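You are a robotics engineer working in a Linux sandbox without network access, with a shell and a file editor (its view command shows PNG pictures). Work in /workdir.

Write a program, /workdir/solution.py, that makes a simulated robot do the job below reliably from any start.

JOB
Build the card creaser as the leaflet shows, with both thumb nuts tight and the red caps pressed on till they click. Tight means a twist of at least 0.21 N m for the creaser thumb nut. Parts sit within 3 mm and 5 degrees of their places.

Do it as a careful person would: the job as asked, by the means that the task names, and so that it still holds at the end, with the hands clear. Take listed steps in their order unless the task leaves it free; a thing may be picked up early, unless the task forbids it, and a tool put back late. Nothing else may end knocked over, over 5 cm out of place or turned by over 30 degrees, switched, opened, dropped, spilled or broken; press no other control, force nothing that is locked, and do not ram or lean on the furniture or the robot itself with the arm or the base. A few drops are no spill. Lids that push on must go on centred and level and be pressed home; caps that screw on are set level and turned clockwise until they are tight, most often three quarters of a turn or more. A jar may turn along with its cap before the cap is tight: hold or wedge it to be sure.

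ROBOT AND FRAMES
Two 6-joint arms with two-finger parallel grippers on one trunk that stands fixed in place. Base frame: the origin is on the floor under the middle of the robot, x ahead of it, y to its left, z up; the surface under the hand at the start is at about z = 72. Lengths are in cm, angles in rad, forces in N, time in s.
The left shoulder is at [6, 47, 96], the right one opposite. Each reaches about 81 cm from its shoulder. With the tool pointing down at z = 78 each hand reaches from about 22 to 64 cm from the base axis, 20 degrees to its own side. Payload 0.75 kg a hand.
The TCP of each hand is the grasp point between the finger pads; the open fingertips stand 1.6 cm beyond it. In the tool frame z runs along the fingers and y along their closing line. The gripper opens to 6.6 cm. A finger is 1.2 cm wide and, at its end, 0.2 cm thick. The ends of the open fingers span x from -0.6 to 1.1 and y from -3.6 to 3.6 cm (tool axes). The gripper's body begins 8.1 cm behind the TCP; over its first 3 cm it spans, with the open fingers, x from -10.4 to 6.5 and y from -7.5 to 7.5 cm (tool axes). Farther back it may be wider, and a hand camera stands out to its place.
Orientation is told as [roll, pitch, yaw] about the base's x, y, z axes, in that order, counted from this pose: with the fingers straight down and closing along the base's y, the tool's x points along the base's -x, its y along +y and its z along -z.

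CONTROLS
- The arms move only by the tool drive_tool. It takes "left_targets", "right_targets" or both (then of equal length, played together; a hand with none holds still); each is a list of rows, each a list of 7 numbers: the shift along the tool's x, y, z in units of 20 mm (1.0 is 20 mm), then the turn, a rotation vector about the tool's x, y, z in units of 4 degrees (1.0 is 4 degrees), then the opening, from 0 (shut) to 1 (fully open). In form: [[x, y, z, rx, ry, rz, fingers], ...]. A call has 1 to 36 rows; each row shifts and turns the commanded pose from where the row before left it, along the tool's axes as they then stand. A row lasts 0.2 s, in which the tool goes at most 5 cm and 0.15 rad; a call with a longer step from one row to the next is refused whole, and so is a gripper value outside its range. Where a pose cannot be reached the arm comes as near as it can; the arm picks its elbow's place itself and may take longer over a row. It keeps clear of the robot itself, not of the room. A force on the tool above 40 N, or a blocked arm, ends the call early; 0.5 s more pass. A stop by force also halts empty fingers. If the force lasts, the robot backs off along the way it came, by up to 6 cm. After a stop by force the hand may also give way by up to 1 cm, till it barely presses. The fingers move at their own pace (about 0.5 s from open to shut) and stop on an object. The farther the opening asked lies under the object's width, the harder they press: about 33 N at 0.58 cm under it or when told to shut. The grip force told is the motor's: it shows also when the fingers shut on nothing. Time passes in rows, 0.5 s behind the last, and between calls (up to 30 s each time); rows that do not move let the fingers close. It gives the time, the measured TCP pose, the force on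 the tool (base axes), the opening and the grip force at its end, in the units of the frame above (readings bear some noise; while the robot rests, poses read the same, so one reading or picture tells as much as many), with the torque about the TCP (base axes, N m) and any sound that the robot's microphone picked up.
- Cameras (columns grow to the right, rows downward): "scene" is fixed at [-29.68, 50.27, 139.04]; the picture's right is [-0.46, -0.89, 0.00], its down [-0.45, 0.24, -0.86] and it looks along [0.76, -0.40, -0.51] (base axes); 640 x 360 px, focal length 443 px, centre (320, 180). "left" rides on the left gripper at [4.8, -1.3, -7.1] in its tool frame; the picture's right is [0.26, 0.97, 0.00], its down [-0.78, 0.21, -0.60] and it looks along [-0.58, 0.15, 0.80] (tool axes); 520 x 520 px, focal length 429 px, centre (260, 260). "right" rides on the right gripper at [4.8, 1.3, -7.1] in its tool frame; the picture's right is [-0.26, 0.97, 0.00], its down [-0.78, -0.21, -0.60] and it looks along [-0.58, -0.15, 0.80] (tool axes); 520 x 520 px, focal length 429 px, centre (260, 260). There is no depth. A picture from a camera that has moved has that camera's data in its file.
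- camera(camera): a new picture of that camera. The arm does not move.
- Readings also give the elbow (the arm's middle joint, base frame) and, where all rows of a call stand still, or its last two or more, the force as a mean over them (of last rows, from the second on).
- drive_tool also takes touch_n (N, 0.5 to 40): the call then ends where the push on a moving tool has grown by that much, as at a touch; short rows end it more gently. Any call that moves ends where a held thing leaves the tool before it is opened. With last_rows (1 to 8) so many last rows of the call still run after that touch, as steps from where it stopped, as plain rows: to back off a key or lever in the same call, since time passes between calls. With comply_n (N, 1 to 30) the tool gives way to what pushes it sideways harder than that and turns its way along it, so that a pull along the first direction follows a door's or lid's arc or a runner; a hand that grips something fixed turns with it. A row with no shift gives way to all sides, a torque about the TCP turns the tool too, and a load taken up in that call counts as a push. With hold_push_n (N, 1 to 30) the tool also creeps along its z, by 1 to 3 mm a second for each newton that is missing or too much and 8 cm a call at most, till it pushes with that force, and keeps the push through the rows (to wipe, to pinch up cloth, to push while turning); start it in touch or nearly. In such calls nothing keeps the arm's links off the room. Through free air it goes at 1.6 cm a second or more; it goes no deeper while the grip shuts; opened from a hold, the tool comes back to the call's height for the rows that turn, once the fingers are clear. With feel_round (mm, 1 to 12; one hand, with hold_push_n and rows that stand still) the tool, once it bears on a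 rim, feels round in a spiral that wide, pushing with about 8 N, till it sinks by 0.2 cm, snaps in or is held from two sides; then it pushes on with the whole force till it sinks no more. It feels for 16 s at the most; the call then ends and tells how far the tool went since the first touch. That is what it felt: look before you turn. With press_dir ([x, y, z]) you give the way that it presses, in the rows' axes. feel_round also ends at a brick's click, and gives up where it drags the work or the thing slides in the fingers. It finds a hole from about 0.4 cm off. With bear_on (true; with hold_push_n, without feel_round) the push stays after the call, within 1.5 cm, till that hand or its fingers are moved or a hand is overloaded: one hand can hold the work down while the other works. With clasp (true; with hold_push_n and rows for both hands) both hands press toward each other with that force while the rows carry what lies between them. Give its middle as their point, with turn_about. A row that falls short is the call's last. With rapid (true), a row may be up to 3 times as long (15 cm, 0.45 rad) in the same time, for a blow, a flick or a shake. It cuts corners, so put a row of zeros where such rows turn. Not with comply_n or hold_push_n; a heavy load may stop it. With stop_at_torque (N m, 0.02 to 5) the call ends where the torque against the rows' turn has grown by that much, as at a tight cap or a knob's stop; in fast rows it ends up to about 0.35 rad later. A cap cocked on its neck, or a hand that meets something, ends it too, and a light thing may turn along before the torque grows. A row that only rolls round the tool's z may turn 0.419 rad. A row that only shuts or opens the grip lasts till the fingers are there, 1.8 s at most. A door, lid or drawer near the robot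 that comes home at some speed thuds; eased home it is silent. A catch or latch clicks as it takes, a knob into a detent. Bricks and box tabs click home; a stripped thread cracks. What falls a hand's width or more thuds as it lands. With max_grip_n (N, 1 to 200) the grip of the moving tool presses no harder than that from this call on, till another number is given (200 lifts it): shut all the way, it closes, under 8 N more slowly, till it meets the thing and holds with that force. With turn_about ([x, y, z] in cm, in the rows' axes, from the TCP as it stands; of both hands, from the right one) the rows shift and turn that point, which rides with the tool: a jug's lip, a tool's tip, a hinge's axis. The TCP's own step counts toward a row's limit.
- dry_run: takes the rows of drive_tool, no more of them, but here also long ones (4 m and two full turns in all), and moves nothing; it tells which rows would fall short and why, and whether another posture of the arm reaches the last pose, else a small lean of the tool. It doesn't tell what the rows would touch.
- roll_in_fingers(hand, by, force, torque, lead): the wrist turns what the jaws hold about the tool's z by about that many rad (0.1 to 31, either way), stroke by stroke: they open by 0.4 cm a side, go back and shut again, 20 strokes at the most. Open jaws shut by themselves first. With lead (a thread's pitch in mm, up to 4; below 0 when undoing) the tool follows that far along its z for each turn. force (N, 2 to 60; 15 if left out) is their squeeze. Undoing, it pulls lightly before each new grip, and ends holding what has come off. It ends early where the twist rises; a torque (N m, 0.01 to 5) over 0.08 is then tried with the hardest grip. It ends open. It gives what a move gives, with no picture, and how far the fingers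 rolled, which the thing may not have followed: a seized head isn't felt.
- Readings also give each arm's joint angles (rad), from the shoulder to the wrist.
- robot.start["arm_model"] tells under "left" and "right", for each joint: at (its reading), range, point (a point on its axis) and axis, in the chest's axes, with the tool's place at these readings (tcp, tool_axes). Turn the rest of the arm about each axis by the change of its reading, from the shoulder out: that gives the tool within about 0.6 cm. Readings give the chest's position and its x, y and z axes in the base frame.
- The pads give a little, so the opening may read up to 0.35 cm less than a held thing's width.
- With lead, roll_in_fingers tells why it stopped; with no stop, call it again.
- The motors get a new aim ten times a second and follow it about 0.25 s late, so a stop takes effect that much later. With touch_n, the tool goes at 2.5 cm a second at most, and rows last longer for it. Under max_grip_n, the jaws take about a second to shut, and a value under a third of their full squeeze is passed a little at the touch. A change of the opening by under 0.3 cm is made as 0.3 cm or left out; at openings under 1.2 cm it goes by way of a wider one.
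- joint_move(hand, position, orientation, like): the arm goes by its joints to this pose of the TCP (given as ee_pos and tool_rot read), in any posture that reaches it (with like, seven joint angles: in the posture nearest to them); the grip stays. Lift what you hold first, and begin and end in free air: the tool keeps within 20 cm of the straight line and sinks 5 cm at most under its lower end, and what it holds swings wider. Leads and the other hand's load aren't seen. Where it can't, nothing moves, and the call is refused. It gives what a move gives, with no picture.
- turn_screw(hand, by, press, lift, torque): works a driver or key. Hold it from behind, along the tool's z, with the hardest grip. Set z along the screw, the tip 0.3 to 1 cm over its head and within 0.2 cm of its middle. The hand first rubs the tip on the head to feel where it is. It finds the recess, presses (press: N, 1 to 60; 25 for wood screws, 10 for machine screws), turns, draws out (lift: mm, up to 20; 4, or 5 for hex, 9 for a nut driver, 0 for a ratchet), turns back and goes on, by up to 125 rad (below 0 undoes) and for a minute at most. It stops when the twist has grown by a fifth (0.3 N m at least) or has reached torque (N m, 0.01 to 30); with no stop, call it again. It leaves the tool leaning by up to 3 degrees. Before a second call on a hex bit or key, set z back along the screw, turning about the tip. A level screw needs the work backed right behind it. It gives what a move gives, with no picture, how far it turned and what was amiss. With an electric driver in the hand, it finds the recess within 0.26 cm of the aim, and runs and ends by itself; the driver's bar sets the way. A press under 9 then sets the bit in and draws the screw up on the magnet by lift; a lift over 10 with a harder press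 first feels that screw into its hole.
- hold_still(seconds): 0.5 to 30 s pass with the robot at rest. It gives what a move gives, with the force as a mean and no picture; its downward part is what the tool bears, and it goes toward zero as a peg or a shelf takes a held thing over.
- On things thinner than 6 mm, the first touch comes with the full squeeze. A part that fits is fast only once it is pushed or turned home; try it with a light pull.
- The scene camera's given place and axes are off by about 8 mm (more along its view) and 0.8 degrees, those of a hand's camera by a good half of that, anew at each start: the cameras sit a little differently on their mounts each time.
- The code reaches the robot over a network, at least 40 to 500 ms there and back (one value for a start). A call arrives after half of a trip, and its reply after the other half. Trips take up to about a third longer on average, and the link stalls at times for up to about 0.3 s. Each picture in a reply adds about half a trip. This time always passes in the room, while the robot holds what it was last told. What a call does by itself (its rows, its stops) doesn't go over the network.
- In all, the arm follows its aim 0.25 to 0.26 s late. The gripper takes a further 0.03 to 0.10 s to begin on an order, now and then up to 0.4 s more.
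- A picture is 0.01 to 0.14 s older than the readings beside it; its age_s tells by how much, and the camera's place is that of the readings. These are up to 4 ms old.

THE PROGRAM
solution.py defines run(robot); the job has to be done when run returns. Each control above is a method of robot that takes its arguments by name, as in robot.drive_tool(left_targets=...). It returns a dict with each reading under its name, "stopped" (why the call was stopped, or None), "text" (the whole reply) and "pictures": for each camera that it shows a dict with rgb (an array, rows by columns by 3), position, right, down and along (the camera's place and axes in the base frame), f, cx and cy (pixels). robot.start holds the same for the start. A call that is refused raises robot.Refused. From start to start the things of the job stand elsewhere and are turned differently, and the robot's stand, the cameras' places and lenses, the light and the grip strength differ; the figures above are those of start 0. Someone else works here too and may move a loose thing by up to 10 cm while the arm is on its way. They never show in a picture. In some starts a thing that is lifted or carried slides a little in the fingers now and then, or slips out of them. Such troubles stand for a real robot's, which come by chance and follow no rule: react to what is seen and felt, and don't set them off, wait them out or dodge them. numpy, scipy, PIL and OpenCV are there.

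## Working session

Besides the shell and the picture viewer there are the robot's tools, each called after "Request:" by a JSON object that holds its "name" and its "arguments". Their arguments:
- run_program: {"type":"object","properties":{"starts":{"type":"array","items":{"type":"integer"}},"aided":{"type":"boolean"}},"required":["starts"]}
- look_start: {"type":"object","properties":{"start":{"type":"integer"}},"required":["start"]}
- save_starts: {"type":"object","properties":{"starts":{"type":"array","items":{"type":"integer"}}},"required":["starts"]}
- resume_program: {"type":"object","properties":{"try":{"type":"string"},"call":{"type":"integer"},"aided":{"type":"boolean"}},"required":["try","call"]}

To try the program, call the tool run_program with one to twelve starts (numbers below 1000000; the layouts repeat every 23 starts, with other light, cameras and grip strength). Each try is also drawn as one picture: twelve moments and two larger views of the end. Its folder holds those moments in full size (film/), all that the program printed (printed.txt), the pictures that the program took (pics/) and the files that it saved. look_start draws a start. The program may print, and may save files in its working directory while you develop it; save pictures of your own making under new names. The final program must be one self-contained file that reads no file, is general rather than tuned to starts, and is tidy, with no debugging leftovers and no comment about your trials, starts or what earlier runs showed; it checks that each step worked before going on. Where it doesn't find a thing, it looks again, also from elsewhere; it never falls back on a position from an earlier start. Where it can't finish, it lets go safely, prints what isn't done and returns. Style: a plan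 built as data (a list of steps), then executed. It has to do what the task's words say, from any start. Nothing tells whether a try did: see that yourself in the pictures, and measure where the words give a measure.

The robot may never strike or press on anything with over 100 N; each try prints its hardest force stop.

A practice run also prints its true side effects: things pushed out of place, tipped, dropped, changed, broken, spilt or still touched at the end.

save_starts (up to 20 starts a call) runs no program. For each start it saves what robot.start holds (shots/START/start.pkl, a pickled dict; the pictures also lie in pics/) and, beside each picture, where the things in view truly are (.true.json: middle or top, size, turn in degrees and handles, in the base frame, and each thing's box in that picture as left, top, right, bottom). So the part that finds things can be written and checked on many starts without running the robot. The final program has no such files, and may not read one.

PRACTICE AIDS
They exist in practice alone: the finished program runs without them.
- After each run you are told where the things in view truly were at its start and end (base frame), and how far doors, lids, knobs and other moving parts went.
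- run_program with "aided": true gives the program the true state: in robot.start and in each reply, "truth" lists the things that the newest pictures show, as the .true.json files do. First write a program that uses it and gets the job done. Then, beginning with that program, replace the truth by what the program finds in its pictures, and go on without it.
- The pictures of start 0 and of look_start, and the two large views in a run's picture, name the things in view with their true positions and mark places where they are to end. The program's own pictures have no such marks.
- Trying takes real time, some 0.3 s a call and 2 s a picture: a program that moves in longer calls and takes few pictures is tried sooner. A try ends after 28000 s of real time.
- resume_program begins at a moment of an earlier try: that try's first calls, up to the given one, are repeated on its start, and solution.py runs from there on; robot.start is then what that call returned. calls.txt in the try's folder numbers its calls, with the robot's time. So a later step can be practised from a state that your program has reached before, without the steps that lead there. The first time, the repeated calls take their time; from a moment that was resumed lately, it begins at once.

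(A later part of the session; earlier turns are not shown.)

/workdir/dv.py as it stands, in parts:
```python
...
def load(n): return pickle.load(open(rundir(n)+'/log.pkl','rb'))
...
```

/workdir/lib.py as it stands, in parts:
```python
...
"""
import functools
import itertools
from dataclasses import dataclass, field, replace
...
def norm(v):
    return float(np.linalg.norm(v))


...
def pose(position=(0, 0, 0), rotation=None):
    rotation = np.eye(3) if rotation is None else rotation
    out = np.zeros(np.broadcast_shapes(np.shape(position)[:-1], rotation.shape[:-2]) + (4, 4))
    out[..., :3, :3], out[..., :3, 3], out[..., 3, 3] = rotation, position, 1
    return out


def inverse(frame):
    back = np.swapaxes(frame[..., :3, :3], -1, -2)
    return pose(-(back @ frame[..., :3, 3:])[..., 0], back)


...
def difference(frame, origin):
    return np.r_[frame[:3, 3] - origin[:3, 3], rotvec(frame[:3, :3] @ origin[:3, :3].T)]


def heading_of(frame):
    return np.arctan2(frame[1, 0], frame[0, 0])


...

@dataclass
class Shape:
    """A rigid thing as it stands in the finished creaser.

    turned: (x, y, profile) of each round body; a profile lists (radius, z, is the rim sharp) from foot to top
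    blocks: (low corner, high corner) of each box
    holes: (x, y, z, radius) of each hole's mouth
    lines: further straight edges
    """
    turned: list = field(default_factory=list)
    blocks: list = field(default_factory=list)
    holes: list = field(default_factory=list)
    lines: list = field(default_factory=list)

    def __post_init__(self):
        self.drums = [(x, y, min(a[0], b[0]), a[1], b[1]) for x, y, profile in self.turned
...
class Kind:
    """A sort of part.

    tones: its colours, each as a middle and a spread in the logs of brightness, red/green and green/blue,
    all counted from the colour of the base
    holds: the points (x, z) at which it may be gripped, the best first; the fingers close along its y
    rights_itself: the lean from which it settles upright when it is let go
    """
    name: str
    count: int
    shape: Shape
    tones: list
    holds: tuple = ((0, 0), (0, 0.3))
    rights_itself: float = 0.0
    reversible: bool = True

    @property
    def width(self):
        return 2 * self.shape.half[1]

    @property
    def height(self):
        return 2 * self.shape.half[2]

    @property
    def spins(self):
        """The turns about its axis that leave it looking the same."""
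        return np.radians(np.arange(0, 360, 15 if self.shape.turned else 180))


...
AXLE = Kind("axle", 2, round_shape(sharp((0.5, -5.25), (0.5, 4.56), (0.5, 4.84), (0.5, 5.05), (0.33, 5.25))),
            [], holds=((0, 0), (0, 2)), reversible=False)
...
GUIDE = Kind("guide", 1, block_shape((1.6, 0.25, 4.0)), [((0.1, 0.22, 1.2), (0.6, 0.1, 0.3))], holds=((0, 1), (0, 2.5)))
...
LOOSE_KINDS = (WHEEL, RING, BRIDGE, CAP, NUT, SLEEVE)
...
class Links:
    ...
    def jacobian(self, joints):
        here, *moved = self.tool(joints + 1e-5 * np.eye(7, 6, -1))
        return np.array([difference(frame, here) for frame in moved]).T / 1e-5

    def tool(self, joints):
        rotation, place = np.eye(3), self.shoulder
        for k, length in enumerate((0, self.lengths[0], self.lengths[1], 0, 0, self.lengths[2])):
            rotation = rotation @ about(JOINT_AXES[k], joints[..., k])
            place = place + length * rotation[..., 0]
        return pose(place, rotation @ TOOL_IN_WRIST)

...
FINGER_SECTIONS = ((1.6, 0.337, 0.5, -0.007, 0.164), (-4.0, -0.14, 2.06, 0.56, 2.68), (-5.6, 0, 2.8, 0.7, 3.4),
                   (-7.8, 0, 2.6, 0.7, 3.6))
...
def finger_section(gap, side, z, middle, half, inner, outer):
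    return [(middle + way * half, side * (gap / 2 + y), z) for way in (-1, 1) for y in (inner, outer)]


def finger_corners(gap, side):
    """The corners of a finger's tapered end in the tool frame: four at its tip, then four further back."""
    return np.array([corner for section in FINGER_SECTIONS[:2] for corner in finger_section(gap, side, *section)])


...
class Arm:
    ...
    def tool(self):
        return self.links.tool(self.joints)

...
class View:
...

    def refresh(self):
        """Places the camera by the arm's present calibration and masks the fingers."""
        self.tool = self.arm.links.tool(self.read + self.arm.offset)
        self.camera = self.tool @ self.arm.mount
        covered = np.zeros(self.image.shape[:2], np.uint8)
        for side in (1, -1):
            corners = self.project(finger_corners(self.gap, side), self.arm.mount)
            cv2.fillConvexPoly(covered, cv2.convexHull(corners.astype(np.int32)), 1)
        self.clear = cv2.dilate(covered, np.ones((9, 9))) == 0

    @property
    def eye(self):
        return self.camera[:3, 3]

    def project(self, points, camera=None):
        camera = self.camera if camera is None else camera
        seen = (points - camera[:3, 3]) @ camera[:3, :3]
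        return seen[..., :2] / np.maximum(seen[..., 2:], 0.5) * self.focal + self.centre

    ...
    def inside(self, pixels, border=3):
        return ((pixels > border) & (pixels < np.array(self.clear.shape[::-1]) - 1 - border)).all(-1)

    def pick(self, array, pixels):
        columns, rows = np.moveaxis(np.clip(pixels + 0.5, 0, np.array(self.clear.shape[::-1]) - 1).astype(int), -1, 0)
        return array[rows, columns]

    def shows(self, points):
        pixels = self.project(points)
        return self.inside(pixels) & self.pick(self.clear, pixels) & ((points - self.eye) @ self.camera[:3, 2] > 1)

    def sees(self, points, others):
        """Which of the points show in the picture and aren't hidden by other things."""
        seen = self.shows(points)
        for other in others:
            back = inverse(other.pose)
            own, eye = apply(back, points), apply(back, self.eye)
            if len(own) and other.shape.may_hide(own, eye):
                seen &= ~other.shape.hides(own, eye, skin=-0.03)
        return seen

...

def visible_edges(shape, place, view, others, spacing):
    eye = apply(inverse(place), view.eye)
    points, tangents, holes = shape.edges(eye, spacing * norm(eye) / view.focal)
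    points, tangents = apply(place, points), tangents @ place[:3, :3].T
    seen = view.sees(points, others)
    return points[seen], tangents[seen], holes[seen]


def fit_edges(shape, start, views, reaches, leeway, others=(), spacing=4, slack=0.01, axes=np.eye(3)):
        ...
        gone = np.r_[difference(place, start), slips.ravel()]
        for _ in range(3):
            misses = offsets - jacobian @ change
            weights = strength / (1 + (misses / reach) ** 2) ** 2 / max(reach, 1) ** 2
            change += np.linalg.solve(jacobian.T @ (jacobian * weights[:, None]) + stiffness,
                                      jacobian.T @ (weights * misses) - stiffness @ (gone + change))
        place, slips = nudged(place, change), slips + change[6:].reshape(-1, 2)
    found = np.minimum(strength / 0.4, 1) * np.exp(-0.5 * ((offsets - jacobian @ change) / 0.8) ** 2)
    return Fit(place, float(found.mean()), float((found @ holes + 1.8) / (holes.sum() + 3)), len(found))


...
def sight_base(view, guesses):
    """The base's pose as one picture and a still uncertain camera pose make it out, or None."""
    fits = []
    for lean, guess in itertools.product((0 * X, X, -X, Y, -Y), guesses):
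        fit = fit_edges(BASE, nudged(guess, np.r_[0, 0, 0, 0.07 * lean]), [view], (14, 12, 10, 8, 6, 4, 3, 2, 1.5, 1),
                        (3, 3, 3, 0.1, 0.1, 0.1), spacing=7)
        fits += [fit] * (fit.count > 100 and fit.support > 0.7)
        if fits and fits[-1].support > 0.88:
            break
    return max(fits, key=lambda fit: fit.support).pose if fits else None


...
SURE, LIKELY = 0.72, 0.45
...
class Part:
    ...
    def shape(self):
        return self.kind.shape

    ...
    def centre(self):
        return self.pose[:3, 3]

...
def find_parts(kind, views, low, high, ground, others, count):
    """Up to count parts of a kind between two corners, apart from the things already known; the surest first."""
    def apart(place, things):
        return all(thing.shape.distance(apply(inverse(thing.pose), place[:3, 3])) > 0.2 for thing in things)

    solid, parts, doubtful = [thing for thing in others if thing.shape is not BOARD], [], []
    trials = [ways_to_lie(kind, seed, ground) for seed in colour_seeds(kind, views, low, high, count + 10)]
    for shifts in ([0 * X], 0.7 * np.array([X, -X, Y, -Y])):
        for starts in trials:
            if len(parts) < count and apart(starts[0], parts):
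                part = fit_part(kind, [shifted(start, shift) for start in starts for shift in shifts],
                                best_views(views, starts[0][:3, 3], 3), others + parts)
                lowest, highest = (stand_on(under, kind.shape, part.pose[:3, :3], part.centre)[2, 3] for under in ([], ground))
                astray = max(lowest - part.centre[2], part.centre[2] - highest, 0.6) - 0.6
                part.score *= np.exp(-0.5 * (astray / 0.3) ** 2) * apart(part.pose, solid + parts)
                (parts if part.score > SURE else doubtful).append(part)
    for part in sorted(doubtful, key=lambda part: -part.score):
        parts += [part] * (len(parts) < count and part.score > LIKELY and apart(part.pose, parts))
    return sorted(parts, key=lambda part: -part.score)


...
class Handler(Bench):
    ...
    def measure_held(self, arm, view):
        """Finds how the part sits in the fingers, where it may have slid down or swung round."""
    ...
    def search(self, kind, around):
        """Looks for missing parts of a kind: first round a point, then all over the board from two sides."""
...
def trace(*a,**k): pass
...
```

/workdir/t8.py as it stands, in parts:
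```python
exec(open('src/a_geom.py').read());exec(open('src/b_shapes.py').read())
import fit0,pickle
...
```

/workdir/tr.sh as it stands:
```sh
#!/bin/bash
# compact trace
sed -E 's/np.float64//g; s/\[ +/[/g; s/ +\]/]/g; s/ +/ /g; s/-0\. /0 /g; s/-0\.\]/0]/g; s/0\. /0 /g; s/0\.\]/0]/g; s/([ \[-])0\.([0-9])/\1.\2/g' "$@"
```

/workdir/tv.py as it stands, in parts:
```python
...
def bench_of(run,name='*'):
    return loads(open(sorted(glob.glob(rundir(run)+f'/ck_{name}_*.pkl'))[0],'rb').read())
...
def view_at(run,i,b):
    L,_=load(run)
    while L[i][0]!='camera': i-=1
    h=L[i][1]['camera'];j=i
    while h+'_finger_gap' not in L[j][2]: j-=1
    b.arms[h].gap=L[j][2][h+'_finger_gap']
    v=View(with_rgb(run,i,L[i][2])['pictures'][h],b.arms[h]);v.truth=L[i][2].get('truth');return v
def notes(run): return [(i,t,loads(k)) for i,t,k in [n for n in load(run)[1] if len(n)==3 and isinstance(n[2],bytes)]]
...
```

View /workdir/v/a.png

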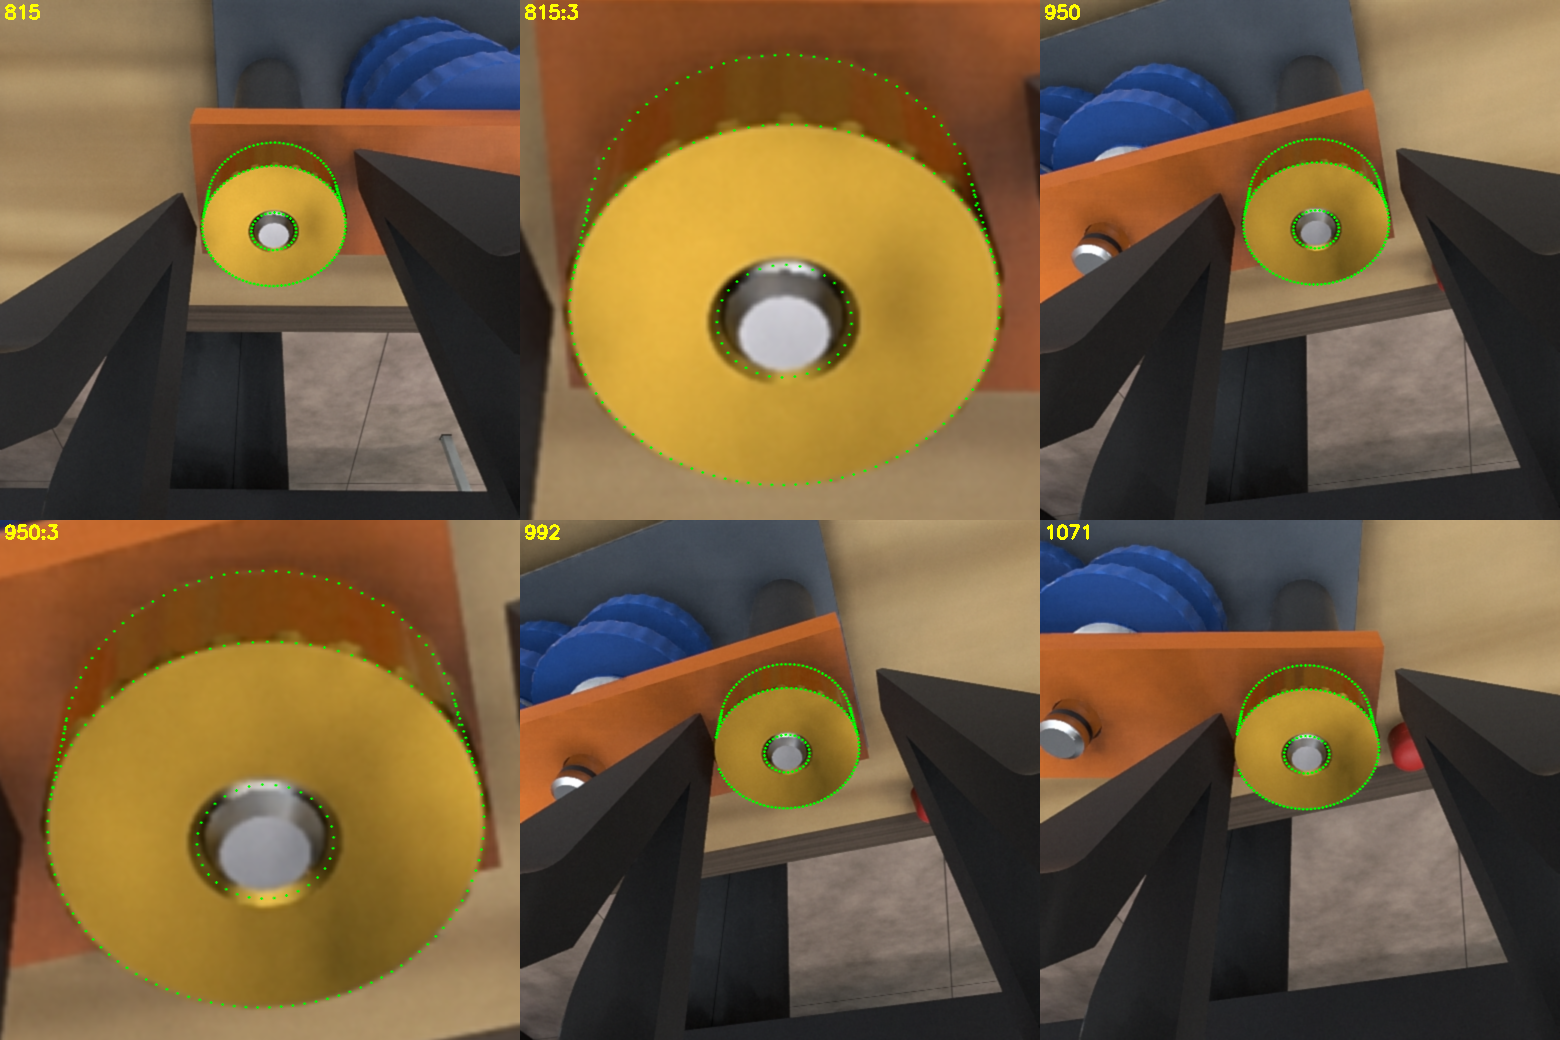

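```bash
cd /workdir && ./tr.sh runs/037_start54/trace.txt | awk '/== left nut/{p=1} /== left cap/{p=0} p' | grep -E "==|stroke|turned" | cut -d' ' -f1,3- | cut -c1-60 | awk 'NR<14 || (NR>36 && NR<56)'; ./tr.sh runs/037_start50/trace.txt | awk '$1>=1165 && $1<=1325' | grep -vE "at pick|gripped" | cut -d' ' -f1,3- | cut -c1-90
```

```text
834 == left nut 2.12 right 39.45 1
877 == left nut .25 left 20.00 1
913 stroke left 1.74 17 12.00
923 turned -.01 2.88 [.03 .05 -.02 0 .01 .01]
933 turned .02 2.81 [-.02 .03 -.08 0 0 .01]
943 turned .08 2.88 [-.01 .05 -.05 .01 0 0]
950 turned .05 2.88 [-.02 -.11 .04 0 0 0]
959 turned -.02 2.81 [-.23 -.12 .04 .01 0 1.36]
979 turned .05 2.88 [-.01 -.05 -.01 0 0 0]
985 turned .07 2.81 [0 .07 0 0 0 .01]
995 turned .03 2.88 [0 .07 -.1 0 .01 0]
1003 turned .10 2.88 [-.01 .05 -.05 0 0 0]
1009 turned .00 2.81 [.02 .03 .02 -.01 0 .01]
1234 turned .03 .00 [.91 1.69 -.15 .02 0 .25]
1245 stroke left 2.10 18 20.00
1256 turned .13 2.81 [.17 .43 -.17 .01 .01 .02]
1266 turned .03 .00 [.39 1.52 -.07 .02 .01 .3]
1277 stroke left 2.52 18 28.00
1284 turned -.27 2.84 [-.58 -.56 .12 0 .01 1.45]
1306 == right nut 3.26 right 20.06 1
1334 stroke right 1.18 35 12.00
1342 turned .06 2.92 [-.07 -.08 .11 0 .01 .01]
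1353 turned .06 2.81 [-.14 -.08 .22 .01 0 .02]
1361 turned .03 2.88 [-.24 -.12 0 0 .01 .01]
1370 turned .02 2.88 [-.11 0 .11 0 .01 .02]
1381 turned .02 2.84 [-.2 -.17 .06 0 .01 .02]
1391 turned .05 2.92 [-.19 -.02 .09 0 .01 .02]
1402 turned -.01 2.84 [-.04 .03 -.02 0 0 .02]
1411 turned .06 2.84 [-.17 0 -.06 0 0 .02]
1421 turned .12 2.92 [-.27 -.07 .01 0 0 .02]
1430 turned .03 2.81 [-.18 -.04 -.1 0 .01 .02]
1440 turned .03 2.84 [-.14 .03 .07 0 .01 .02]
1166 creaser .57 329 [-.04 -.03 .06 0 0 0]
1166 check .89 69 .75 [-.11 .08 -.04 0 .01 0]
1166 == right cap .92 right 21.58 1
1170 examine cap .93 [.01 .16 -.02 -.01 .02 0]
1173 rethink .93 [0 -.02 .01 0 0 0]
1176 examine cap .91 [-.06 .02 .08 .01 -.02 0]
1185 held 1.83 .90 52 [-.04 .06 -.01 -.01 .06 0]
1185 seat .66 .70 .00 .00 23.85
1188 held 1.83 .90 50 [.01 -.01 0 -.01 -.04 0]
1188 creaser .69 268 [-.07 .02 .02 0 0 0]
1195 push 0 [-.09 -.05 .25 0] [.09 .21 .17 0 -.01 0] [-3.4 -4.4 8.7]
1199 push 1 [-.03 0 .35 .01] [.14 .29 .17 0 -.01 .01] [-4.6 -5.3 8.2]
1204 push 2 [-.02 0 .24 .01] [.15 .19 .18 -.01 0 .01] [-4.1 -6.9 8.9]
1207 held 1.83 .87 52 [0 .01 -.02 0 .05 0]
1211 push 3 [-.04 -.04 .25 0] [.09 .13 .22 .01 -.01 0] [-3.5 -5.1 11.5]
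1217 push 4 [-.04 .03 .32 .01] [.14 .1 .19 .02 -.01 0] [-2.6 -3.7 9.5]
1220 push 5 [.01 -.01 .43 0] [.25 .32 .18 .03 -.02 0] [-2.1 -4.6 6.5]
1224 push 6 [-.04 .05 .36 .01] [.04 .27 .17 .01 0 .01] [-3.4 -6.5 8.1]
1227 held 1.83 .84 58 [-.01 0 -.01 0 .06 0]
1231 push 7 [0 .01 .31 0] [.36 .11 .2 .02 0 0] [-2.3 -3.9 9.]
1238 push 8 [0 .09 .29 0] [-.02 .53 .19 0 -.01 .01] [-3.2 -2.7 6.1]
1244 push 9 [-.05 0 .29 .01] [-.02 .1 .17 .02 0 .01] [-2.8 -4.7 11.]
1251 push 10 [-.02 -.07 .28 0] [.36 .33 .2 -.01 -.02 0] [-4.6 -5.3 7.3]
1254 held 1.83 .82 54 [-.01 0 .01 0 .04 0]
1260 push 11 [-.01 .06 .25 .01] [0 .4 .17 .02 -.01 .01] [-3.5 -5.9 9.7]
1263 push 12 [-.02 .04 .4 0] [.16 .09 .18 .01 -.02 .01] [-2.7 -4.4 8.9]
1270 push 13 [.07 .01 .35 -.01] [.26 .45 .18 .01 0 0] [-3.1 -4.4 6.7]
1274 push 14 [-.04 -.05 .26 0] [-.1 .07 .17 .01 -.01 0] [-2.9 -3.9 11.3]
1277 held 1.83 .80 51 [.01 .02 -.03 -.01 .11 .01]
1282 push 15 [.02 .06 .37 0] [.41 .25 .26 .03 0 0] [-1.8 -1.2 8.3]
1284 setback the cap didn't go on
1288 locate .68 328 [-.03 -.03 .01 0 0 0]
1288 seat .88 .00 .36 .50 16.29
1292 held 1.83 .78 53 [-.02 -.02 .05 0 -.06 0]
1296 put [-.01 -.02 .43 0 0 0] [1. 2.4 -3.8]
1298 == right cap .24 right 10.00 1
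1301 examine cap .39 [-.31 .39 -.3 -.03 -.15 0]
1301 setback the cap isn't where it was
1305 locate .69 335 [-.01 -.03 .01 0 0 0]
1315 search cap [((0.79), array([28.05, -15.28, 73.81]))]
1315 == right cap 11.33 right 40.94 34
1319 examine cap .80 [-.13 -.26 .06 -.1 .12 0]
1322 rethink .90 [-.03 .15 .42 -1.57 -2.71 .02]
1322 setback the cap lies otherwise than it seemed to
```

```bash
cd /workdir && export OMP_NUM_THREADS=1 && python3 tv.py 037_start50 1170:3 1173:3 1185:2 1188 1322:3 1343; ./tr.sh runs/037_start50/trace.txt | awk '$1>=1322 && $1<=1365' | grep -vE "at pick|gripped" | cut -d' ' -f1,3- | cut -c1-90
```

```text
1322 rethink .90 [-.03 .15 .42 -1.57 -2.71 .02]
1322 setback the cap lies otherwise than it seemed to
1326 locate .67 332 [-.01 0 .02 0 0 0]
1326 == right cap .22 right 9.66 1
1330 examine cap .83 [-.02 .05 -.02 0 .01 0]
1333 rethink .87 [.02 -.02 .02 .02 0 0]
1336 examine cap .88 [-.06 -.09 .2 .04 -.01 0]
1342 held 1.87 .99 51 [-.02 .01 .08 .02 -.02 0]
1342 seat .25 .70 .00 .00 6.84
1345 held 1.87 .95 51 [0 .01 0 .01 .01 0]
1345 creaser .64 331 [-.03 .05 .03 0 0 0]
1349 push 0 [.05 -.02 .33 0] [.16 .05 .3 0 .01 0] [-6.9 -10.3 14.7]
1351 push 1 [-.03 -.02 .34 0] [.11 .18 .26 0 .02 0] [-5.3 -7.6 13.4]
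1356 push 2 [-.05 -.02 .29 0] [.1 .11 .29 0 -.01 -.01] [-3.5 -7.4 10.7]
1359 held 1.87 .94 52 [.01 0 -.01 .02 0 0]
1365 push 3 [.06 .01 .36 0] [.28 .36 .28 .03 .01 0] [-1.4 -1.7 10]
```

View /workdir/v/a.png

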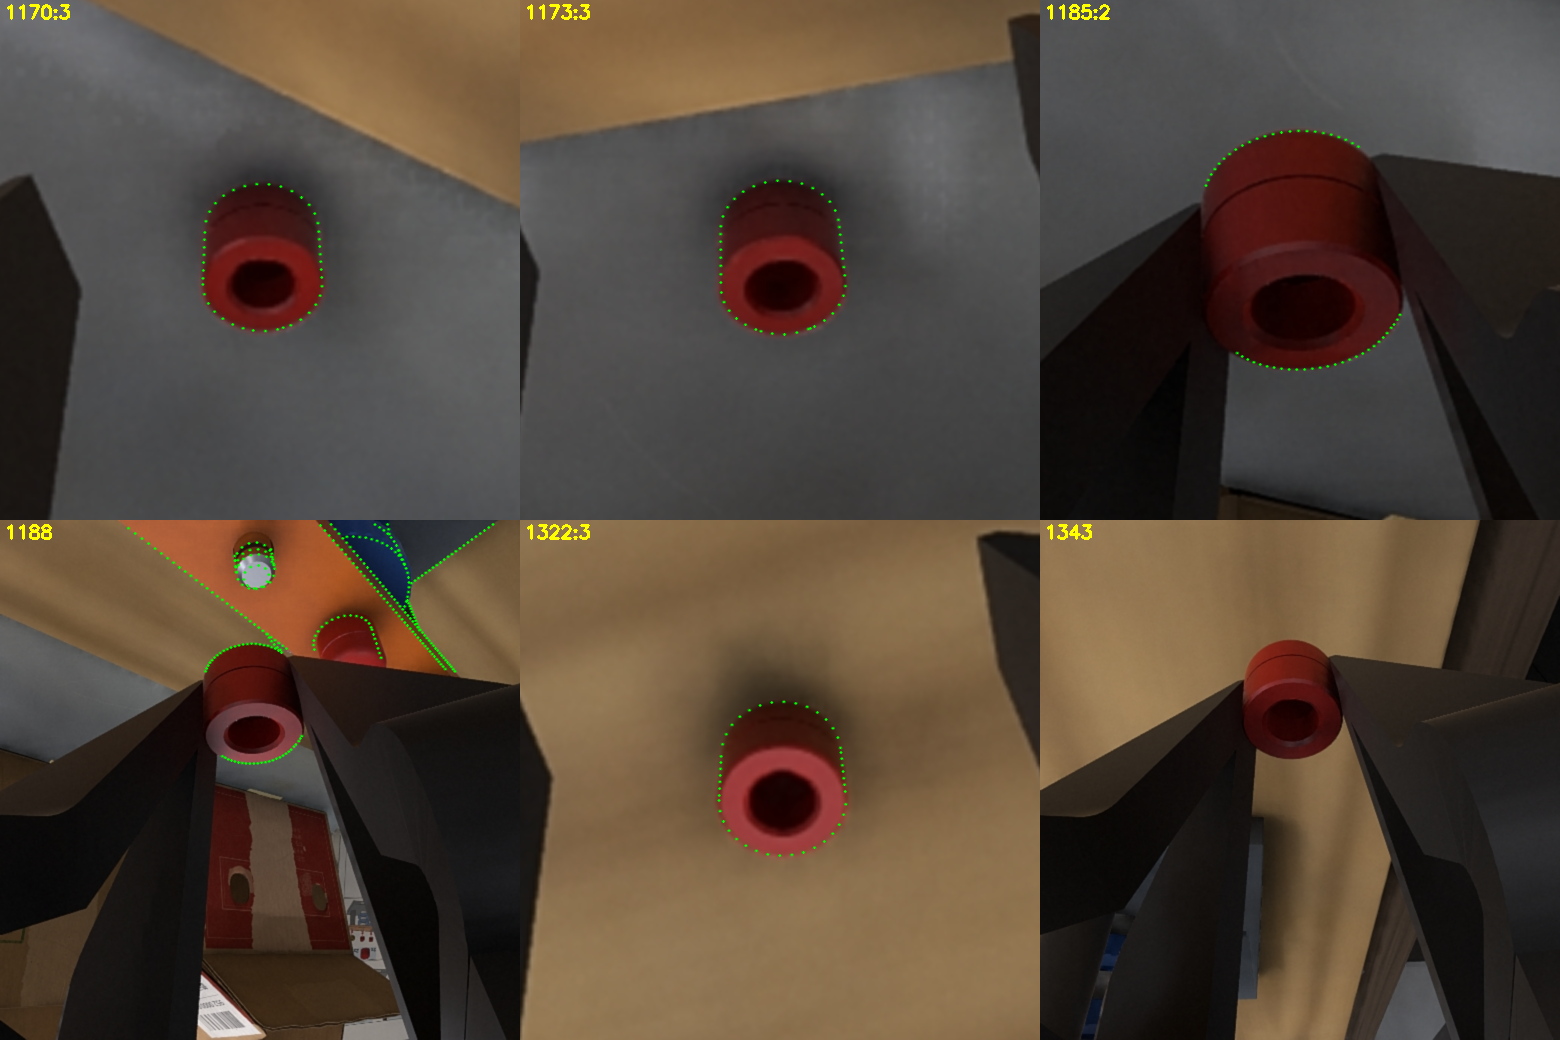

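```bash
cd /workdir && export OMP_NUM_THREADS=1 && for s in 46 49; do ./tr.sh runs/037_start$s/trace.txt | awk '$1<=150' | cut -d' ' -f1,3- | cut -c1-100 | head -20; done; python3 - <<'E'
from tv import *
ims=[]
for run in ('037_start46','037_start49'):
    b=bench_of(run,'stock')
    print(run,b.creaser.pose[:3,3],heading_of(b.creaser.pose))
    for p in b.parts:
        if p.centre[0]>52: print(p.kind.name,p.centre,p.pose[:3,0],p.axis)
E
python3 tv.py 037_start46 107 116 119 >/dev/null; cp v/a.png v/b.png; python3 tv.py 037_start49 112 123 126; python3 -c "
import cv2,numpy as np
cv2.imwrite('v/a.png',np.vstack([cv2.imread('v/b.png'),cv2.imread('v/a.png')]))"
```

```text
82 == ease ring inf 1.95 5.08
86 examine ring .88 [.04 .22 .02 .01 0 0]
89 examine ring .86 [-.09 -.04 .07 0 -.01 0]
91 at pick [0 .1 -.02 0 0 0] [-6.8 -5.1 1.5]
92 gripped 2.64 32.80 [-.01 .1 -.03 0 -.01 0]
95 held 2.64 .74 154 [.1 .04 -.04 .02 0 -.01]
95 seat 2.60 .00 0 .00 19.31
98 held 2.64 .74 156 [0 0 -.01 0 0 0]
102 put [.03 .1 .19 -.01 0 0] [-.3 -2.6 3.8]
104 == ease bridge inf inf inf
104 shove bridge 5.01 inf
107 examine bridge 1.04 [-.02 .18 .03 0 0 0]
113 shoved [.17 -.04 .68 0 -.01 0] [5.6 3.5 -1.7]
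123 search bridge [((1.02), array([64.04, -12.76, 73.03]))]
123 == ease bridge inf inf inf
123 shove bridge 9.50 inf
126 examine bridge 1.02 [-.05 .09 .02 0 0 0]
130 shoved [-.04 .09 -.13 0 0 0] [-7.4 -3. 2.5]
140 search bridge [((0.99), array([64.55, -12.66, 72.47]))]
140 == ease bridge inf inf inf
82 == ease nut inf .89 3.39
86 examine nut .91 [.06 .07 0 -.01 .01 0]
89 rethink .88 [-.05 0 .05 0 0 -.52]
92 examine nut .79 [-.09 0 .12 0 0 0]
97 at pick [-.03 -.06 -.09 -.01 -.01 0] [-3.1 -1.2 -.6]
98 gripped 2.90 33.30 [-.04 -.06 -.09 -.01 -.01 0]
101 held 2.90 .79 148 [-.03 -.05 .09 -.01 -.01 0]
101 seat 2.48 .00 .36 .00 10.24
104 held 2.90 .78 149 [.01 0 -.01 0 0 0]
107 put [.1 .09 .1 0 0 0] [-1.4 -2.9 1.7]
109 == ease bridge inf inf inf
109 shove bridge 5.96 inf
113 examine bridge 1.06 [.17 -.02 -.02 -.01 0 0]
120 shoved [-.09 .33 -.1 0 .01 0] [-6.9 3.9 3.7]
130 search bridge [((1.02), array([63.28, 2.16, 73.61]))]
130 == ease bridge inf inf inf
130 shove bridge 9.96 inf
134 examine bridge .95 [.08 -.01 0 -.02 -.02 0]
138 shoved [-.14 -.15 -.22 0 0 0] [8. 6.7 -3.3]
149 search bridge [((0.99), array([63.07, 2.54, 73.67]))]
037_start46 [45.5   -7.864 75.   ] 0.0017712069071737628
axle [ 56.18  -26.416  78.91 ] [ 1.     0.002 -0.004] [0.004 0.002 1.   ]
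axle [ 56.191 -32.416  78.924] [ 1.     0.002 -0.004] [0.004 0.002 1.   ]
guide [ 56.198 -38.919  77.69 ] [ 1.     0.002 -0.004] [0.004 0.002 1.   ]
ring [59.744 10.324 73.796] [ 1.    0.   -0.01] [ 0.01  -0.012  1.   ]
ring [61.113 20.533 73.805] [ 1.    -0.    -0.019] [0.019 0.005 1.   ]
ring [52.579 -4.869 73.775] [ 1.     0.    -0.026] [ 0.026 -0.003  1.   ]
bridge [ 63.358 -12.985  73.281] [-0.089  0.995  0.038] [ 0.377 -0.001  0.926]
cap [ 62.272 -39.181  73.924] [ 1.    -0.     0.022] [-0.022 -0.005  1.   ]
037_start49 [46.44   1.176 75.   ] -0.019828171965960987
axle [ 56.527 -17.555  79.037] [ 1.    -0.021 -0.002] [0.002 0.004 1.   ]
axle [ 56.401 -23.553  79.062] [ 1.    -0.021 -0.002] [0.002 0.004 1.   ]
guide [ 56.262 -30.057  77.84 ] [ 1.    -0.021 -0.002] [0.002 0.004 1.   ]
wheel [63.655 31.096 73.707] [ 1.     0.    -0.008] [ 0.008 -0.003  1.   ]
wheel [62.807 15.821 73.709] [ 1.     0.    -0.009] [ 0.009 -0.001  1.   ]
bridge [62.343  3.254 73.654] [ 0.98   0.198 -0.003] [0.002 0.002 1.   ]
nut [57.94  -4.397 73.904] [ 1.    -0.     0.006] [-0.006 -0.007  1.   ]
nut [ 62.061 -38.223  73.223] [ 0.996  0.042 -0.074] [ 0.085 -0.421  0.903]
sleeve [ 62.162 -11.573  76.55 ] [ 1.     0.    -0.002] [0.002 0.    1.   ]
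```

View /workdir/v/a.png

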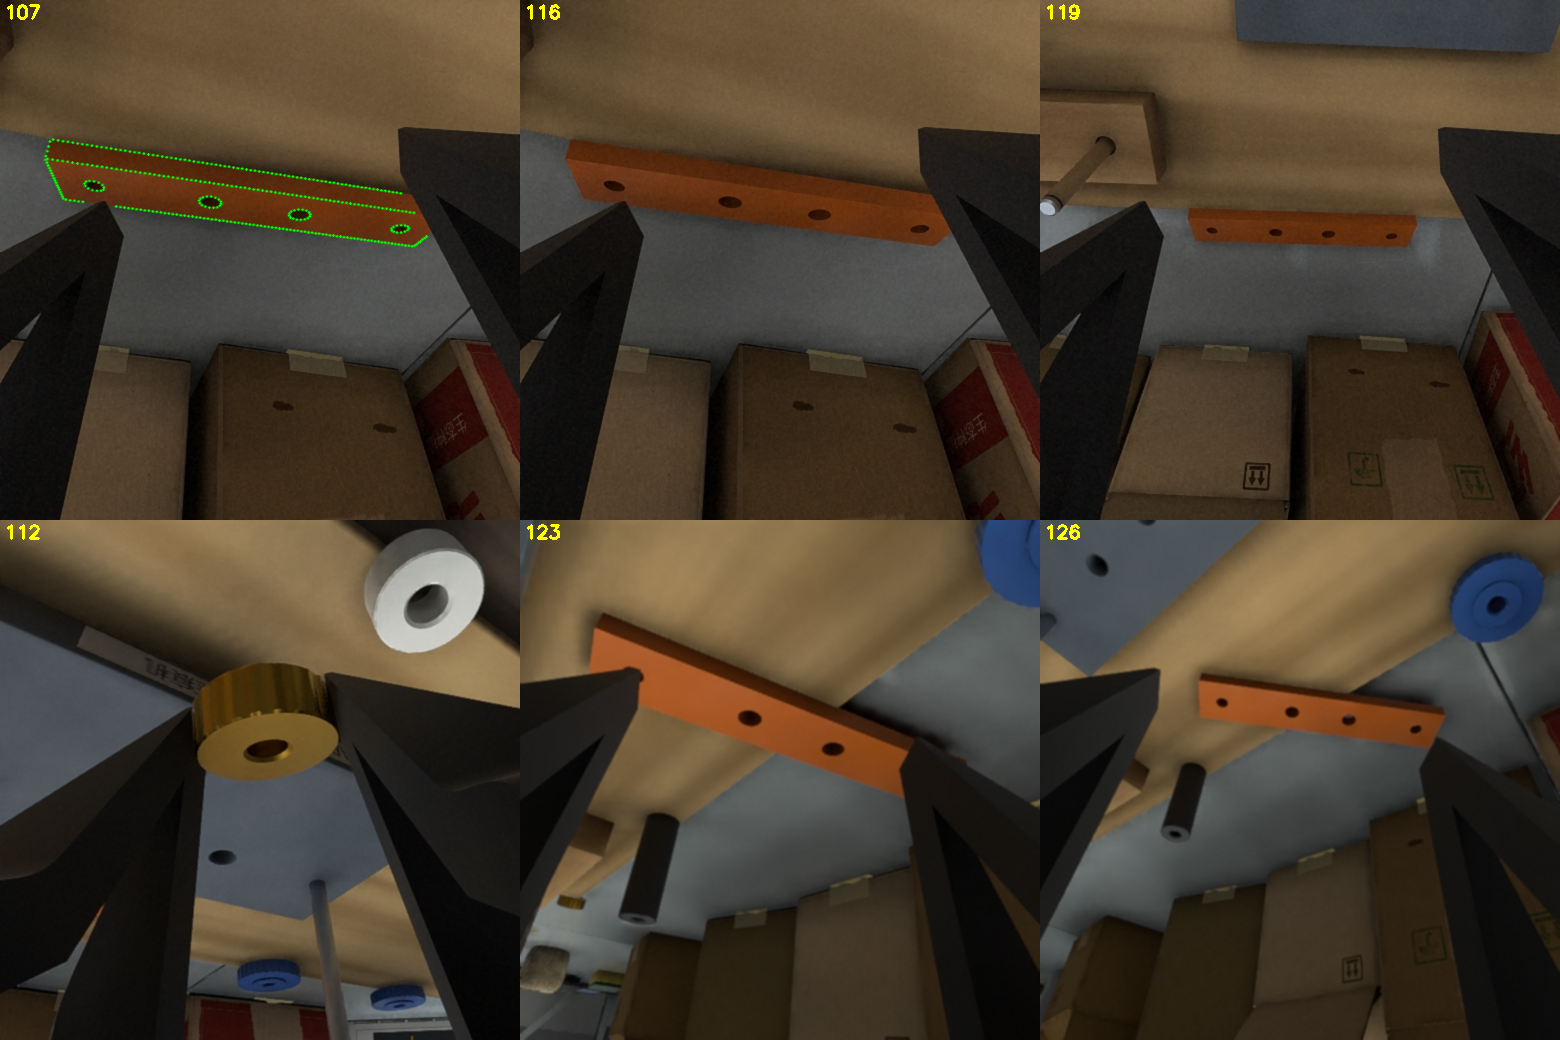

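```bash
cd /workdir && cat > t51.py <<'E'
import re,glob,numpy as np,collections,sys
T=collections.defaultdict(list);D=collections.defaultdict(list);S=collections.Counter()
for f in sorted(glob.glob(f'/workdir/runs/{sys.argv[1]}_*/trace.txt')):
    zs=[];kind=None
    def flush():
        if zs: T[kind].append(len(zs));D[kind]+=zs[:-1];D[kind+'+'].append(zs[-1])
        zs.clear()
    for l in open(f):
        w=l.split()
        if len(w)<3: continue
        if w[2]=='==':
            flush();m=re.search('axle|ring|wheel|sleeve|bridge|nut|cap|guide',l);kind=m and m[0]
        if w[2]=='push': zs.append(float(re.findall(r'\[(.*?)\]',l)[1].split()[2]))
        if w[2]=='setback': S[(kind,' '.join(w[3:]))]+=1
    flush()
for k in T:
    print(k,np.bincount(T[k]).tolist()[1:]);
    if len(sys.argv)>2: print('  blocked',np.histogram(D[k],np.arange(-.5,.4,.1))[0],'last',np.histogram(D[k+'+'],np.arange(-1,.1,.1))[0])
for k,v in S.most_common(): print(v,k)
E
python3 t51.py 037 1; for s in 46:768 49:637 54:777 54:867 55:519; do ./tr.sh runs/037_start${s%:*}/trace.txt | awk -v n=${s#*:} '$1>n-22 && $1<=n' | grep -E "==|seat|creaser" | cut -d' ' -f1,3- | cut -c1-70; echo; done
```

```text
axle [10, 4, 4, 0, 0, 3, 0, 1, 0, 0, 0, 0, 0, 0, 0, 1]
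  blocked [ 0  6 19 14  7  3  0  0] last [ 0  1  1 10  4  5  1  1  0  0]
ring [35, 11, 2, 1, 1]
  blocked [0 1 5 0 0 6 6 4] last [ 3  3 10  8 10  8  4  0  0  0]
wheel [32, 7, 1, 1, 3, 0, 0, 0, 0, 0, 1, 1, 0, 0, 1]
  blocked [ 0  1  3  0  6 30 19  0] last [ 2  7  6 10 11  7  2  0  0  0]
sleeve [10, 4, 1, 0, 2, 1]
  blocked [0 3 5 3 2 5 1 0] last [0 3 1 1 7 6 0 0 0 0]
bridge [5, 1, 0, 0, 0, 0, 0, 0, 0, 1, 0, 0, 0, 0, 1]
  blocked [ 2  0  1  0  4 17  0  0] last [0 2 0 1 3 2 0 0 0 0]
nut [9, 3, 0, 0, 2]
  blocked [0 2 0 7 1 1 0 0] last [0 1 2 2 5 3 1 0 0 0]
cap [4, 3, 2, 0, 1, 0, 0, 0, 0, 1, 0, 0, 0, 0, 0, 4]
  blocked [ 0  1  0  4  3 12 14 35] last [0 0 2 4 1 4 0 0 0 0]
guide [3, 2]
  blocked [0 0 1 0 0 1 0 0] last [0 1 0 0 2 1 1 0 0 0]
10 ('nut', 'the nut is lost from sight')
9 ('bridge', 'no bridge was found that the arms can bring to its place')
5 ('cap', "the cap isn't where it was")
5 ('nut', "the nut isn't where it was")
4 ('nut', 'the right arm was stopped on its way')
4 ('cap', "the cap didn't go on")
4 ('cap', 'the cap lies otherwise than it seemed to')
3 ('sleeve', "the creaser isn't where it was")
3 ('ring', "the ring isn't where it was")
2 ('ring', 'the ring stuck on its way down')
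2 ('wheel', "the wheel hasn't come to its place")
2 ('guide', "the guide hasn't come to its place")
2 ('guide', "the guide isn't where it was")
2 ('ring', "the ring hasn't come to its place")
1 ('ring', "the ring can't be put anywhere as it is held")
1 ('axle', "the axle didn't go on")
1 ('nut', "the nut isn't in the fingers")
1 ('bridge', 'the bridge lies otherwise than it seemed to')
1 ('bridge', "the creaser isn't where it was")
1 ('nut', "the creaser isn't where it was")
1 ('bridge', 'the bridge stuck on its way down')
1 ('nut', "the nut hasn't come to its place")
757 seat .42 9.85 .00 .00 21.05
760 creaser .80 11 [-.01 .02 0 0 0 0]
763 creaser .86 20 [.04 0 .01 0 0 0]
767 creaser .00 0 [0 0 0 0 0 0]
768 setback the creaser isn't where it was

622 seat 2.67 9.85 .00 2.08 40.69
625 creaser .00 0 [0 0 0 0 0 0]
628 creaser .00 0 [0 0 0 0 0 0]
632 creaser .00 0 [0 0 0 0 0 0]
636 creaser .00 0 [0 0 0 0 0 0]
637 setback the creaser isn't where it was

765 seat .45 2.74 .00 .00 30.34
769 creaser .98 33 [-.03 .05 .01 0 0 0]
772 creaser .00 0 [0 0 0 0 0 0]
776 creaser .99 21 [-.05 0 0 0 0 0]
777 setback the creaser isn't where it was

852 seat 1.33 1.00 .00 .00 39.65
855 creaser .49 36 [-.01 .05 .01 0 0 0]
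858 creaser .63 26 [.02 .06 .02 0 0 0]
862 creaser .00 0 [0 0 0 0 0 0]
866 creaser .63 6 [-.03 .11 0 0 0 0]
867 setback the creaser isn't where it was

508 seat .12 9.85 .00 .00 10.88
511 creaser .92 29 [.16 .08 .01 0 0 -.01]
514 creaser .69 52 [.18 .06 .02 0 0 0]
518 creaser .00 0 [0 0 0 0 0 0]
519 setback the creaser isn't where it was
```

```bash
cd /workdir && grep -l "push 10" runs/037_*/trace.txt | while read f; do ./tr.sh $f | awk -v f=${f:14:2} '/== /{k=$0; n=0; delete b} {b[n++]=$0} /push 10 /{ if (k ~ /wheel/) { print "#",f,k; c=1; for(i=0;i<n;i++) if (b[i] ~ /push [0-3] |held|creaser/) print b[i]} } c&&/check|tip/{print; if ($3=="tip") c=0}' | cut -d' ' -f1,3- | cut -c1-80; done;  grep -h " tip " runs/037_start48/trace.txt | ./tr.sh | cut -d' ' -f1,4- | tr '\n' ';'
```

```text
# 526 1144s == wheel of layer 5 1.35 left 29.95 1
539 held 5.08 .51 402 [.06 .03 .01 0 0 0]
542 held 5.08 .57 406 [.03 -.02 -.06 0 .01 0]
542 creaser .37 262 [-.14 .08 .01 -.01 0 0]
545 creaser .52 257 [-.33 .22 -.04 -.01 0 .03]
550 push 0 [-.05 .05 .36 0] [.2 -.42 .13 0 -.02 0] [1.2 -.7 8.]
557 push 1 [-.08 .06 .17 0] [.02 -.37 .16 0 -.01 0] [-.5 1.7 5.5]
561 push 2 [.04 0 .43 0] [.17 -.39 .15 0 -.02 0] [-1.7 2.9 5.]
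564 held 5.08 .54 406 [0 0 .01 0 0 0]
566 push 3 [-.03 -.04 .19 -.01] [.13 -.41 .15 .01 0 0] [-2. 3.3 6.3]
584 held 5.08 .54 406 [0 0 0 0 0 0]
613 check .70 138 .78 [.01 .14 .09 -.03 -.01 0]
613 tip 1 .60 161 [0 -.17]
# 516 1182s == wheel of layer 5 1.63 left 29.49 1
531 held 5.08 .55 379 [.01 -.17 .01 -.01 0 .01]
534 held 5.08 .54 379 [.01 0 .01 0 0 0]
534 creaser .45 285 [.15 -.06 -.04 0 0 -.02]
538 push 0 [-.02 -.05 .38 0] [.4 -.37 .05 -.01 .01 0] [-3.5 2.5 6.4]
542 push 1 [-.04 .04 .18 0] [.48 -.42 .04 0 .01 0] [-3.3 3. 5.2]
547 push 2 [-.01 0 .25 .01] [.61 -.49 .07 -.01 -.02 .01] [-3.8 2.6 6.7]
550 held 5.08 .55 381 [.01 0 -.02 0 .01 0]
553 push 3 [.07 .02 .19 .01] [.53 -.32 .06 .01 -.02 .01] [-2.8 2.6 6.4]
572 held 5.08 .55 380 [0 0 0 0 0 0]
609 check .70 146 .83 [-.04 .2 -.05 -.04 0 0]
609 tip 1 .64 150 [.32 -.13]
# 299 758s == wheel of layer 1 1.69 left 10.08 1
314 held 5.02 .61 369 [0 0 -.09 .02 .01 0]
317 held 5.02 .57 370 [-.02 0 .03 0 0 0]
317 creaser .72 199 [.01 .03 -.02 0 0 0]
320 push 0 [0 .03 .13 0] [.4 -.04 .07 -.01 0 0] [-4. 4.6 8.5]
326 push 1 [0 .05 .23 .01] [.28 -.04 .07 -.01 .01 0] [-5.3 4.3 4.9]
329 push 2 [.04 0 .46 0] [.43 -.05 .06 -.01 0 0] [-1.2 1.2 5.4]
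332 held 5.02 .57 369 [.01 0 -.01 0 0 0]
337 push 3 [-.01 .06 .3 0] [.28 -.04 .06 -.01 .01 0] [-2.7 2.5 6.1]
354 held 5.02 .59 370 [0 0 0 0 0 0]
408 check .25 114 .93 [0 -.22 .32 .02 -.01 0]
411 check .40 181 .78 [.07 -.05 .39 0 -.06 0]
414 check .33 147 .62 [.05 .12 -.17 .01 -.06 0]
418 check .30 132 .78 [-.09 -.13 .22 .01 .03 0]
TypeError: multiply sequence by non-int of type 'numpy.bool'
112 1 .57 181 [-.02 .1];150 -1 .61 151 [0 .05];187 -1 .62 149 [.01 -.02];248 1 .65 109 [.12 .06];283 1 .59 150 [.02 -.04];315 -1 .70 109 [.2 .14];345 -1 .62 151 [.06 .01];380 1 .76 140 [-.26 .01];416 1 .68 99 [-.03 -.18];478 -1 .67 101 [.14 -.21];526 -1 .25 151 [.14 -.21];613 1 .60 161 [0 -.17];682 1 .31 80 [0 -.17];682 -1 .65 82 [-.03 .23];696 1 .51 81 [-.4 .29];696 -1 .68 82 [-.03 -.21];708 1 .62 78 [-.01 .01];708 -1 .66 78 [-.07 -.21];720 1 .65 80 [-.02 .03];720 -1 .70 82 [-.04 .06];
```

```bash
cd /workdir && cp -r src /tmp/src_037
python3 - <<'E'
import re
def sub(f,a,b,n=1):
    s=open('src/'+f).read();assert s.count(a)>=1,(f,a);open('src/'+f,'w').write(s.replace(a,b) if n==0 else s.replace(a,b,n))
open('ed.py','w').write('''def sub(f,a,b):
    s=open('/workdir/src/'+f).read();assert s.count(a)==1,(f,s.count(a),a);open('/workdir/src/'+f,'w').write(s.replace(a,b))
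def swap(f,start,end,new):
    s=open('/workdir/src/'+f).read();i=s.index(start);j=s.index(end,i+1) if end else len(s);open('/workdir/src/'+f,'w').write(s[:i]+new+s[j:])
''')
E
python3 - <<'E'
from ed import *
sub('d_room.py','''def finger_corners(gap, side):
    """The corners of a finger's tapered end in the tool frame: four at its tip, then four further back."""
    return np.array([corner for section in FINGER_SECTIONS[:2] for corner in finger_section(gap, side, *section)])''',
'''def finger_corners(gap, side, sections=2):
    """The corners of a finger in the tool frame: four at its tip, then four at each section further back."""
    return np.array([corner for section in FINGER_SECTIONS[:sections] for corner in finger_section(gap, side, *section)])''')
swap('f_view.py','    def refresh(self):','    @property','''    def refresh(self):
        """Places the camera by the arm's present calibration and masks the fingers."""
        self.tool = self.arm.links.tool(self.read + self.arm.offset)
        self.camera, self.fingers = self.tool @ self.arm.mount, {}
        for side in (1, -1):
            covered = np.zeros(self.image.shape[:2], np.uint8)
            corners = self.project(finger_corners(self.gap, side, 3), self.arm.mount)
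            cv2.fillConvexPoly(covered, cv2.convexHull(corners.astype(np.int32)), 1)
            self.fingers[side] = cv2.dilate(covered, np.ones((9, 9))) > 0

    def moved(self, tool):
        """This view's geometry for another pose of the tool, to tell what would show from there."""
        view = copy.copy(self)
        view.tool, view.camera = tool, tool @ self.arm.mount
        return view

''')
sub('f_view.py','''(pixels < np.array(self.clear.shape[::-1]) - 1 - border)''','''(pixels < np.array(self.image.shape[1::-1]) - 1 - border)''')
sub('f_view.py','''np.array(self.clear.shape[::-1]) - 1).astype''','''np.array(self.image.shape[1::-1]) - 1).astype''')
swap('f_view.py','    def shows(self, points):','    def sees','''    def shows(self, points):
        """Which of the points are in the picture; a line of sight that stays between the pads passes the fingers."""
        pixels, aside = self.project(points), (points - self.tool[:3, 3]) @ self.tool[:3, 1]
        shown = self.inside(pixels) & ((points - self.eye) @ self.camera[:3, 2] > 1)
        for side, covered in self.fingers.items():
            shown &= ~self.pick(covered, pixels) | (np.maximum(side * aside - 0.2, side * self.arm.mount[1, 3]) < self.gap / 2)
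        return shown

''')
sub('a_geom.py','import functools\n','import copy\nimport functools\n')
swap('f_view.py','@dataclass\nclass Fit:','def visible_edges','''@dataclass
class Fit:
    """A pose fitted to pictures, and the number of edge points that it rests on.

    support is the share of these points at which an edge was found; hole is that share among the points
    round holes, and level among those that tell how high the shape is.
    """
    pose: np.ndarray
    count: int = 0
    support: float = 0.0
    hole: float = 0.0
    level: float = 0.0


''')
swap('f_view.py','    return Fit(place, float(found.mean())',None,'''    lifts = jacobian[:, 2] ** 2
    return Fit(place, len(found), found.mean(), (found @ holes + 1.8) / (holes.sum() + 3), found @ lifts / (lifts.sum() + 300))
''')
sub('g_calibrate.py','''        fits += [fit] * (fit.count > 100 and fit.support > 0.7)
        if fits and fits[-1].support > 0.88:
            break''','''        if fit.count > 100 and fit.support > 0.7:
            fits.append(fit)
            if fit.support > 0.88:
                break''')
sub('h_find.py','''        parts += [part] * (len(parts) < count and part.score > LIKELY and apart(part.pose, parts))''','''        if len(parts) < count and part.score > LIKELY and apart(part.pose, parts):
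            parts.append(part)''')
E
python3 build.py; cat > t52.py <<'E'
"""held fits offline: chain from the pick's in_hand; compare with truth slide"""
from tv import *
import lib
def cases(run):
    b=bench_of(run,'stock');N=notes(run);L,_=load(run);first=True;out=[]
    kinds={id(k.shape):k for k in (AXLE,GUIDE,*LOOSE_KINDS)}
    for i,t,k in N:
        if t=='examine': first=True
        if t=='held':
            v=view_at(run,i,b);kind=kinds[id(k['shape'])]
            if first: ih=inverse(v.tool)@k['start']
            out.append((i,kind,v,ih,first,inverse(v.tool)@k['pose']));first=False
    return b,out
NAMES={'axle':'axle','guide':'guide','ring':'ring','wheel':'wheel','sleeve':'sleeve','bridge':'bridge','nut':'nut','cap':'cap'}
def truth_in_hand(v,kind,p):
    c=[np.array(x['centre']) for x in v.truth or [] if kind.name in x['name']]
    c=[x for x in c if norm(x-p)<4]
    return min(c,key=lambda x:norm(x-p)) if c else None
if __name__=='__main__':
  want=sys.argv[1].split(',')
  for run in sys.argv[2:]:
    b,C=cases(run)
    for i,kind,v,ih,first,old in C:
        if kind.name not in want: continue
        arm=v.arm;arm.held=Part(kind,v.tool@ih);arm.in_hand=ih if first else last;arm.gap=v.gap
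        b.parts=[arm.held];tr=[];lib.trace=lambda *a,**k:tr.append(a)
        try: b.measure_held(arm,v)
        except Setback as e: print(e)
        last=arm.in_hand;t=truth_in_hand(v,kind,(v.tool@ih)[:3,3])
        print(run[-2:],i,kind.name,'%.2f %d'%tr[0][2:4],'new',difference(last,ih).round(2),'old',difference(old,ih)[[0,2,4]].round(2),'vs truth',None if t is None else (arm.held.centre-t).round(1))
E
export OMP_NUM_THREADS=1; python3 t52.py axle,guide 037_start56 037_start57 037_start53 | ./tr.sh
```

```text
Traceback (most recent call last):
  File "/workdir/t52.py", line 22, in <module>
    b,C=cases(run)
        ~~~~~^^^^^
  File "/workdir/t52.py", line 10, in cases
    v=view_at(run,i,b);kind=kinds[id(k['shape'])]
                            ~~~~~^^^^^^^^^^^^^^^^
KeyError: 139863262105280
```

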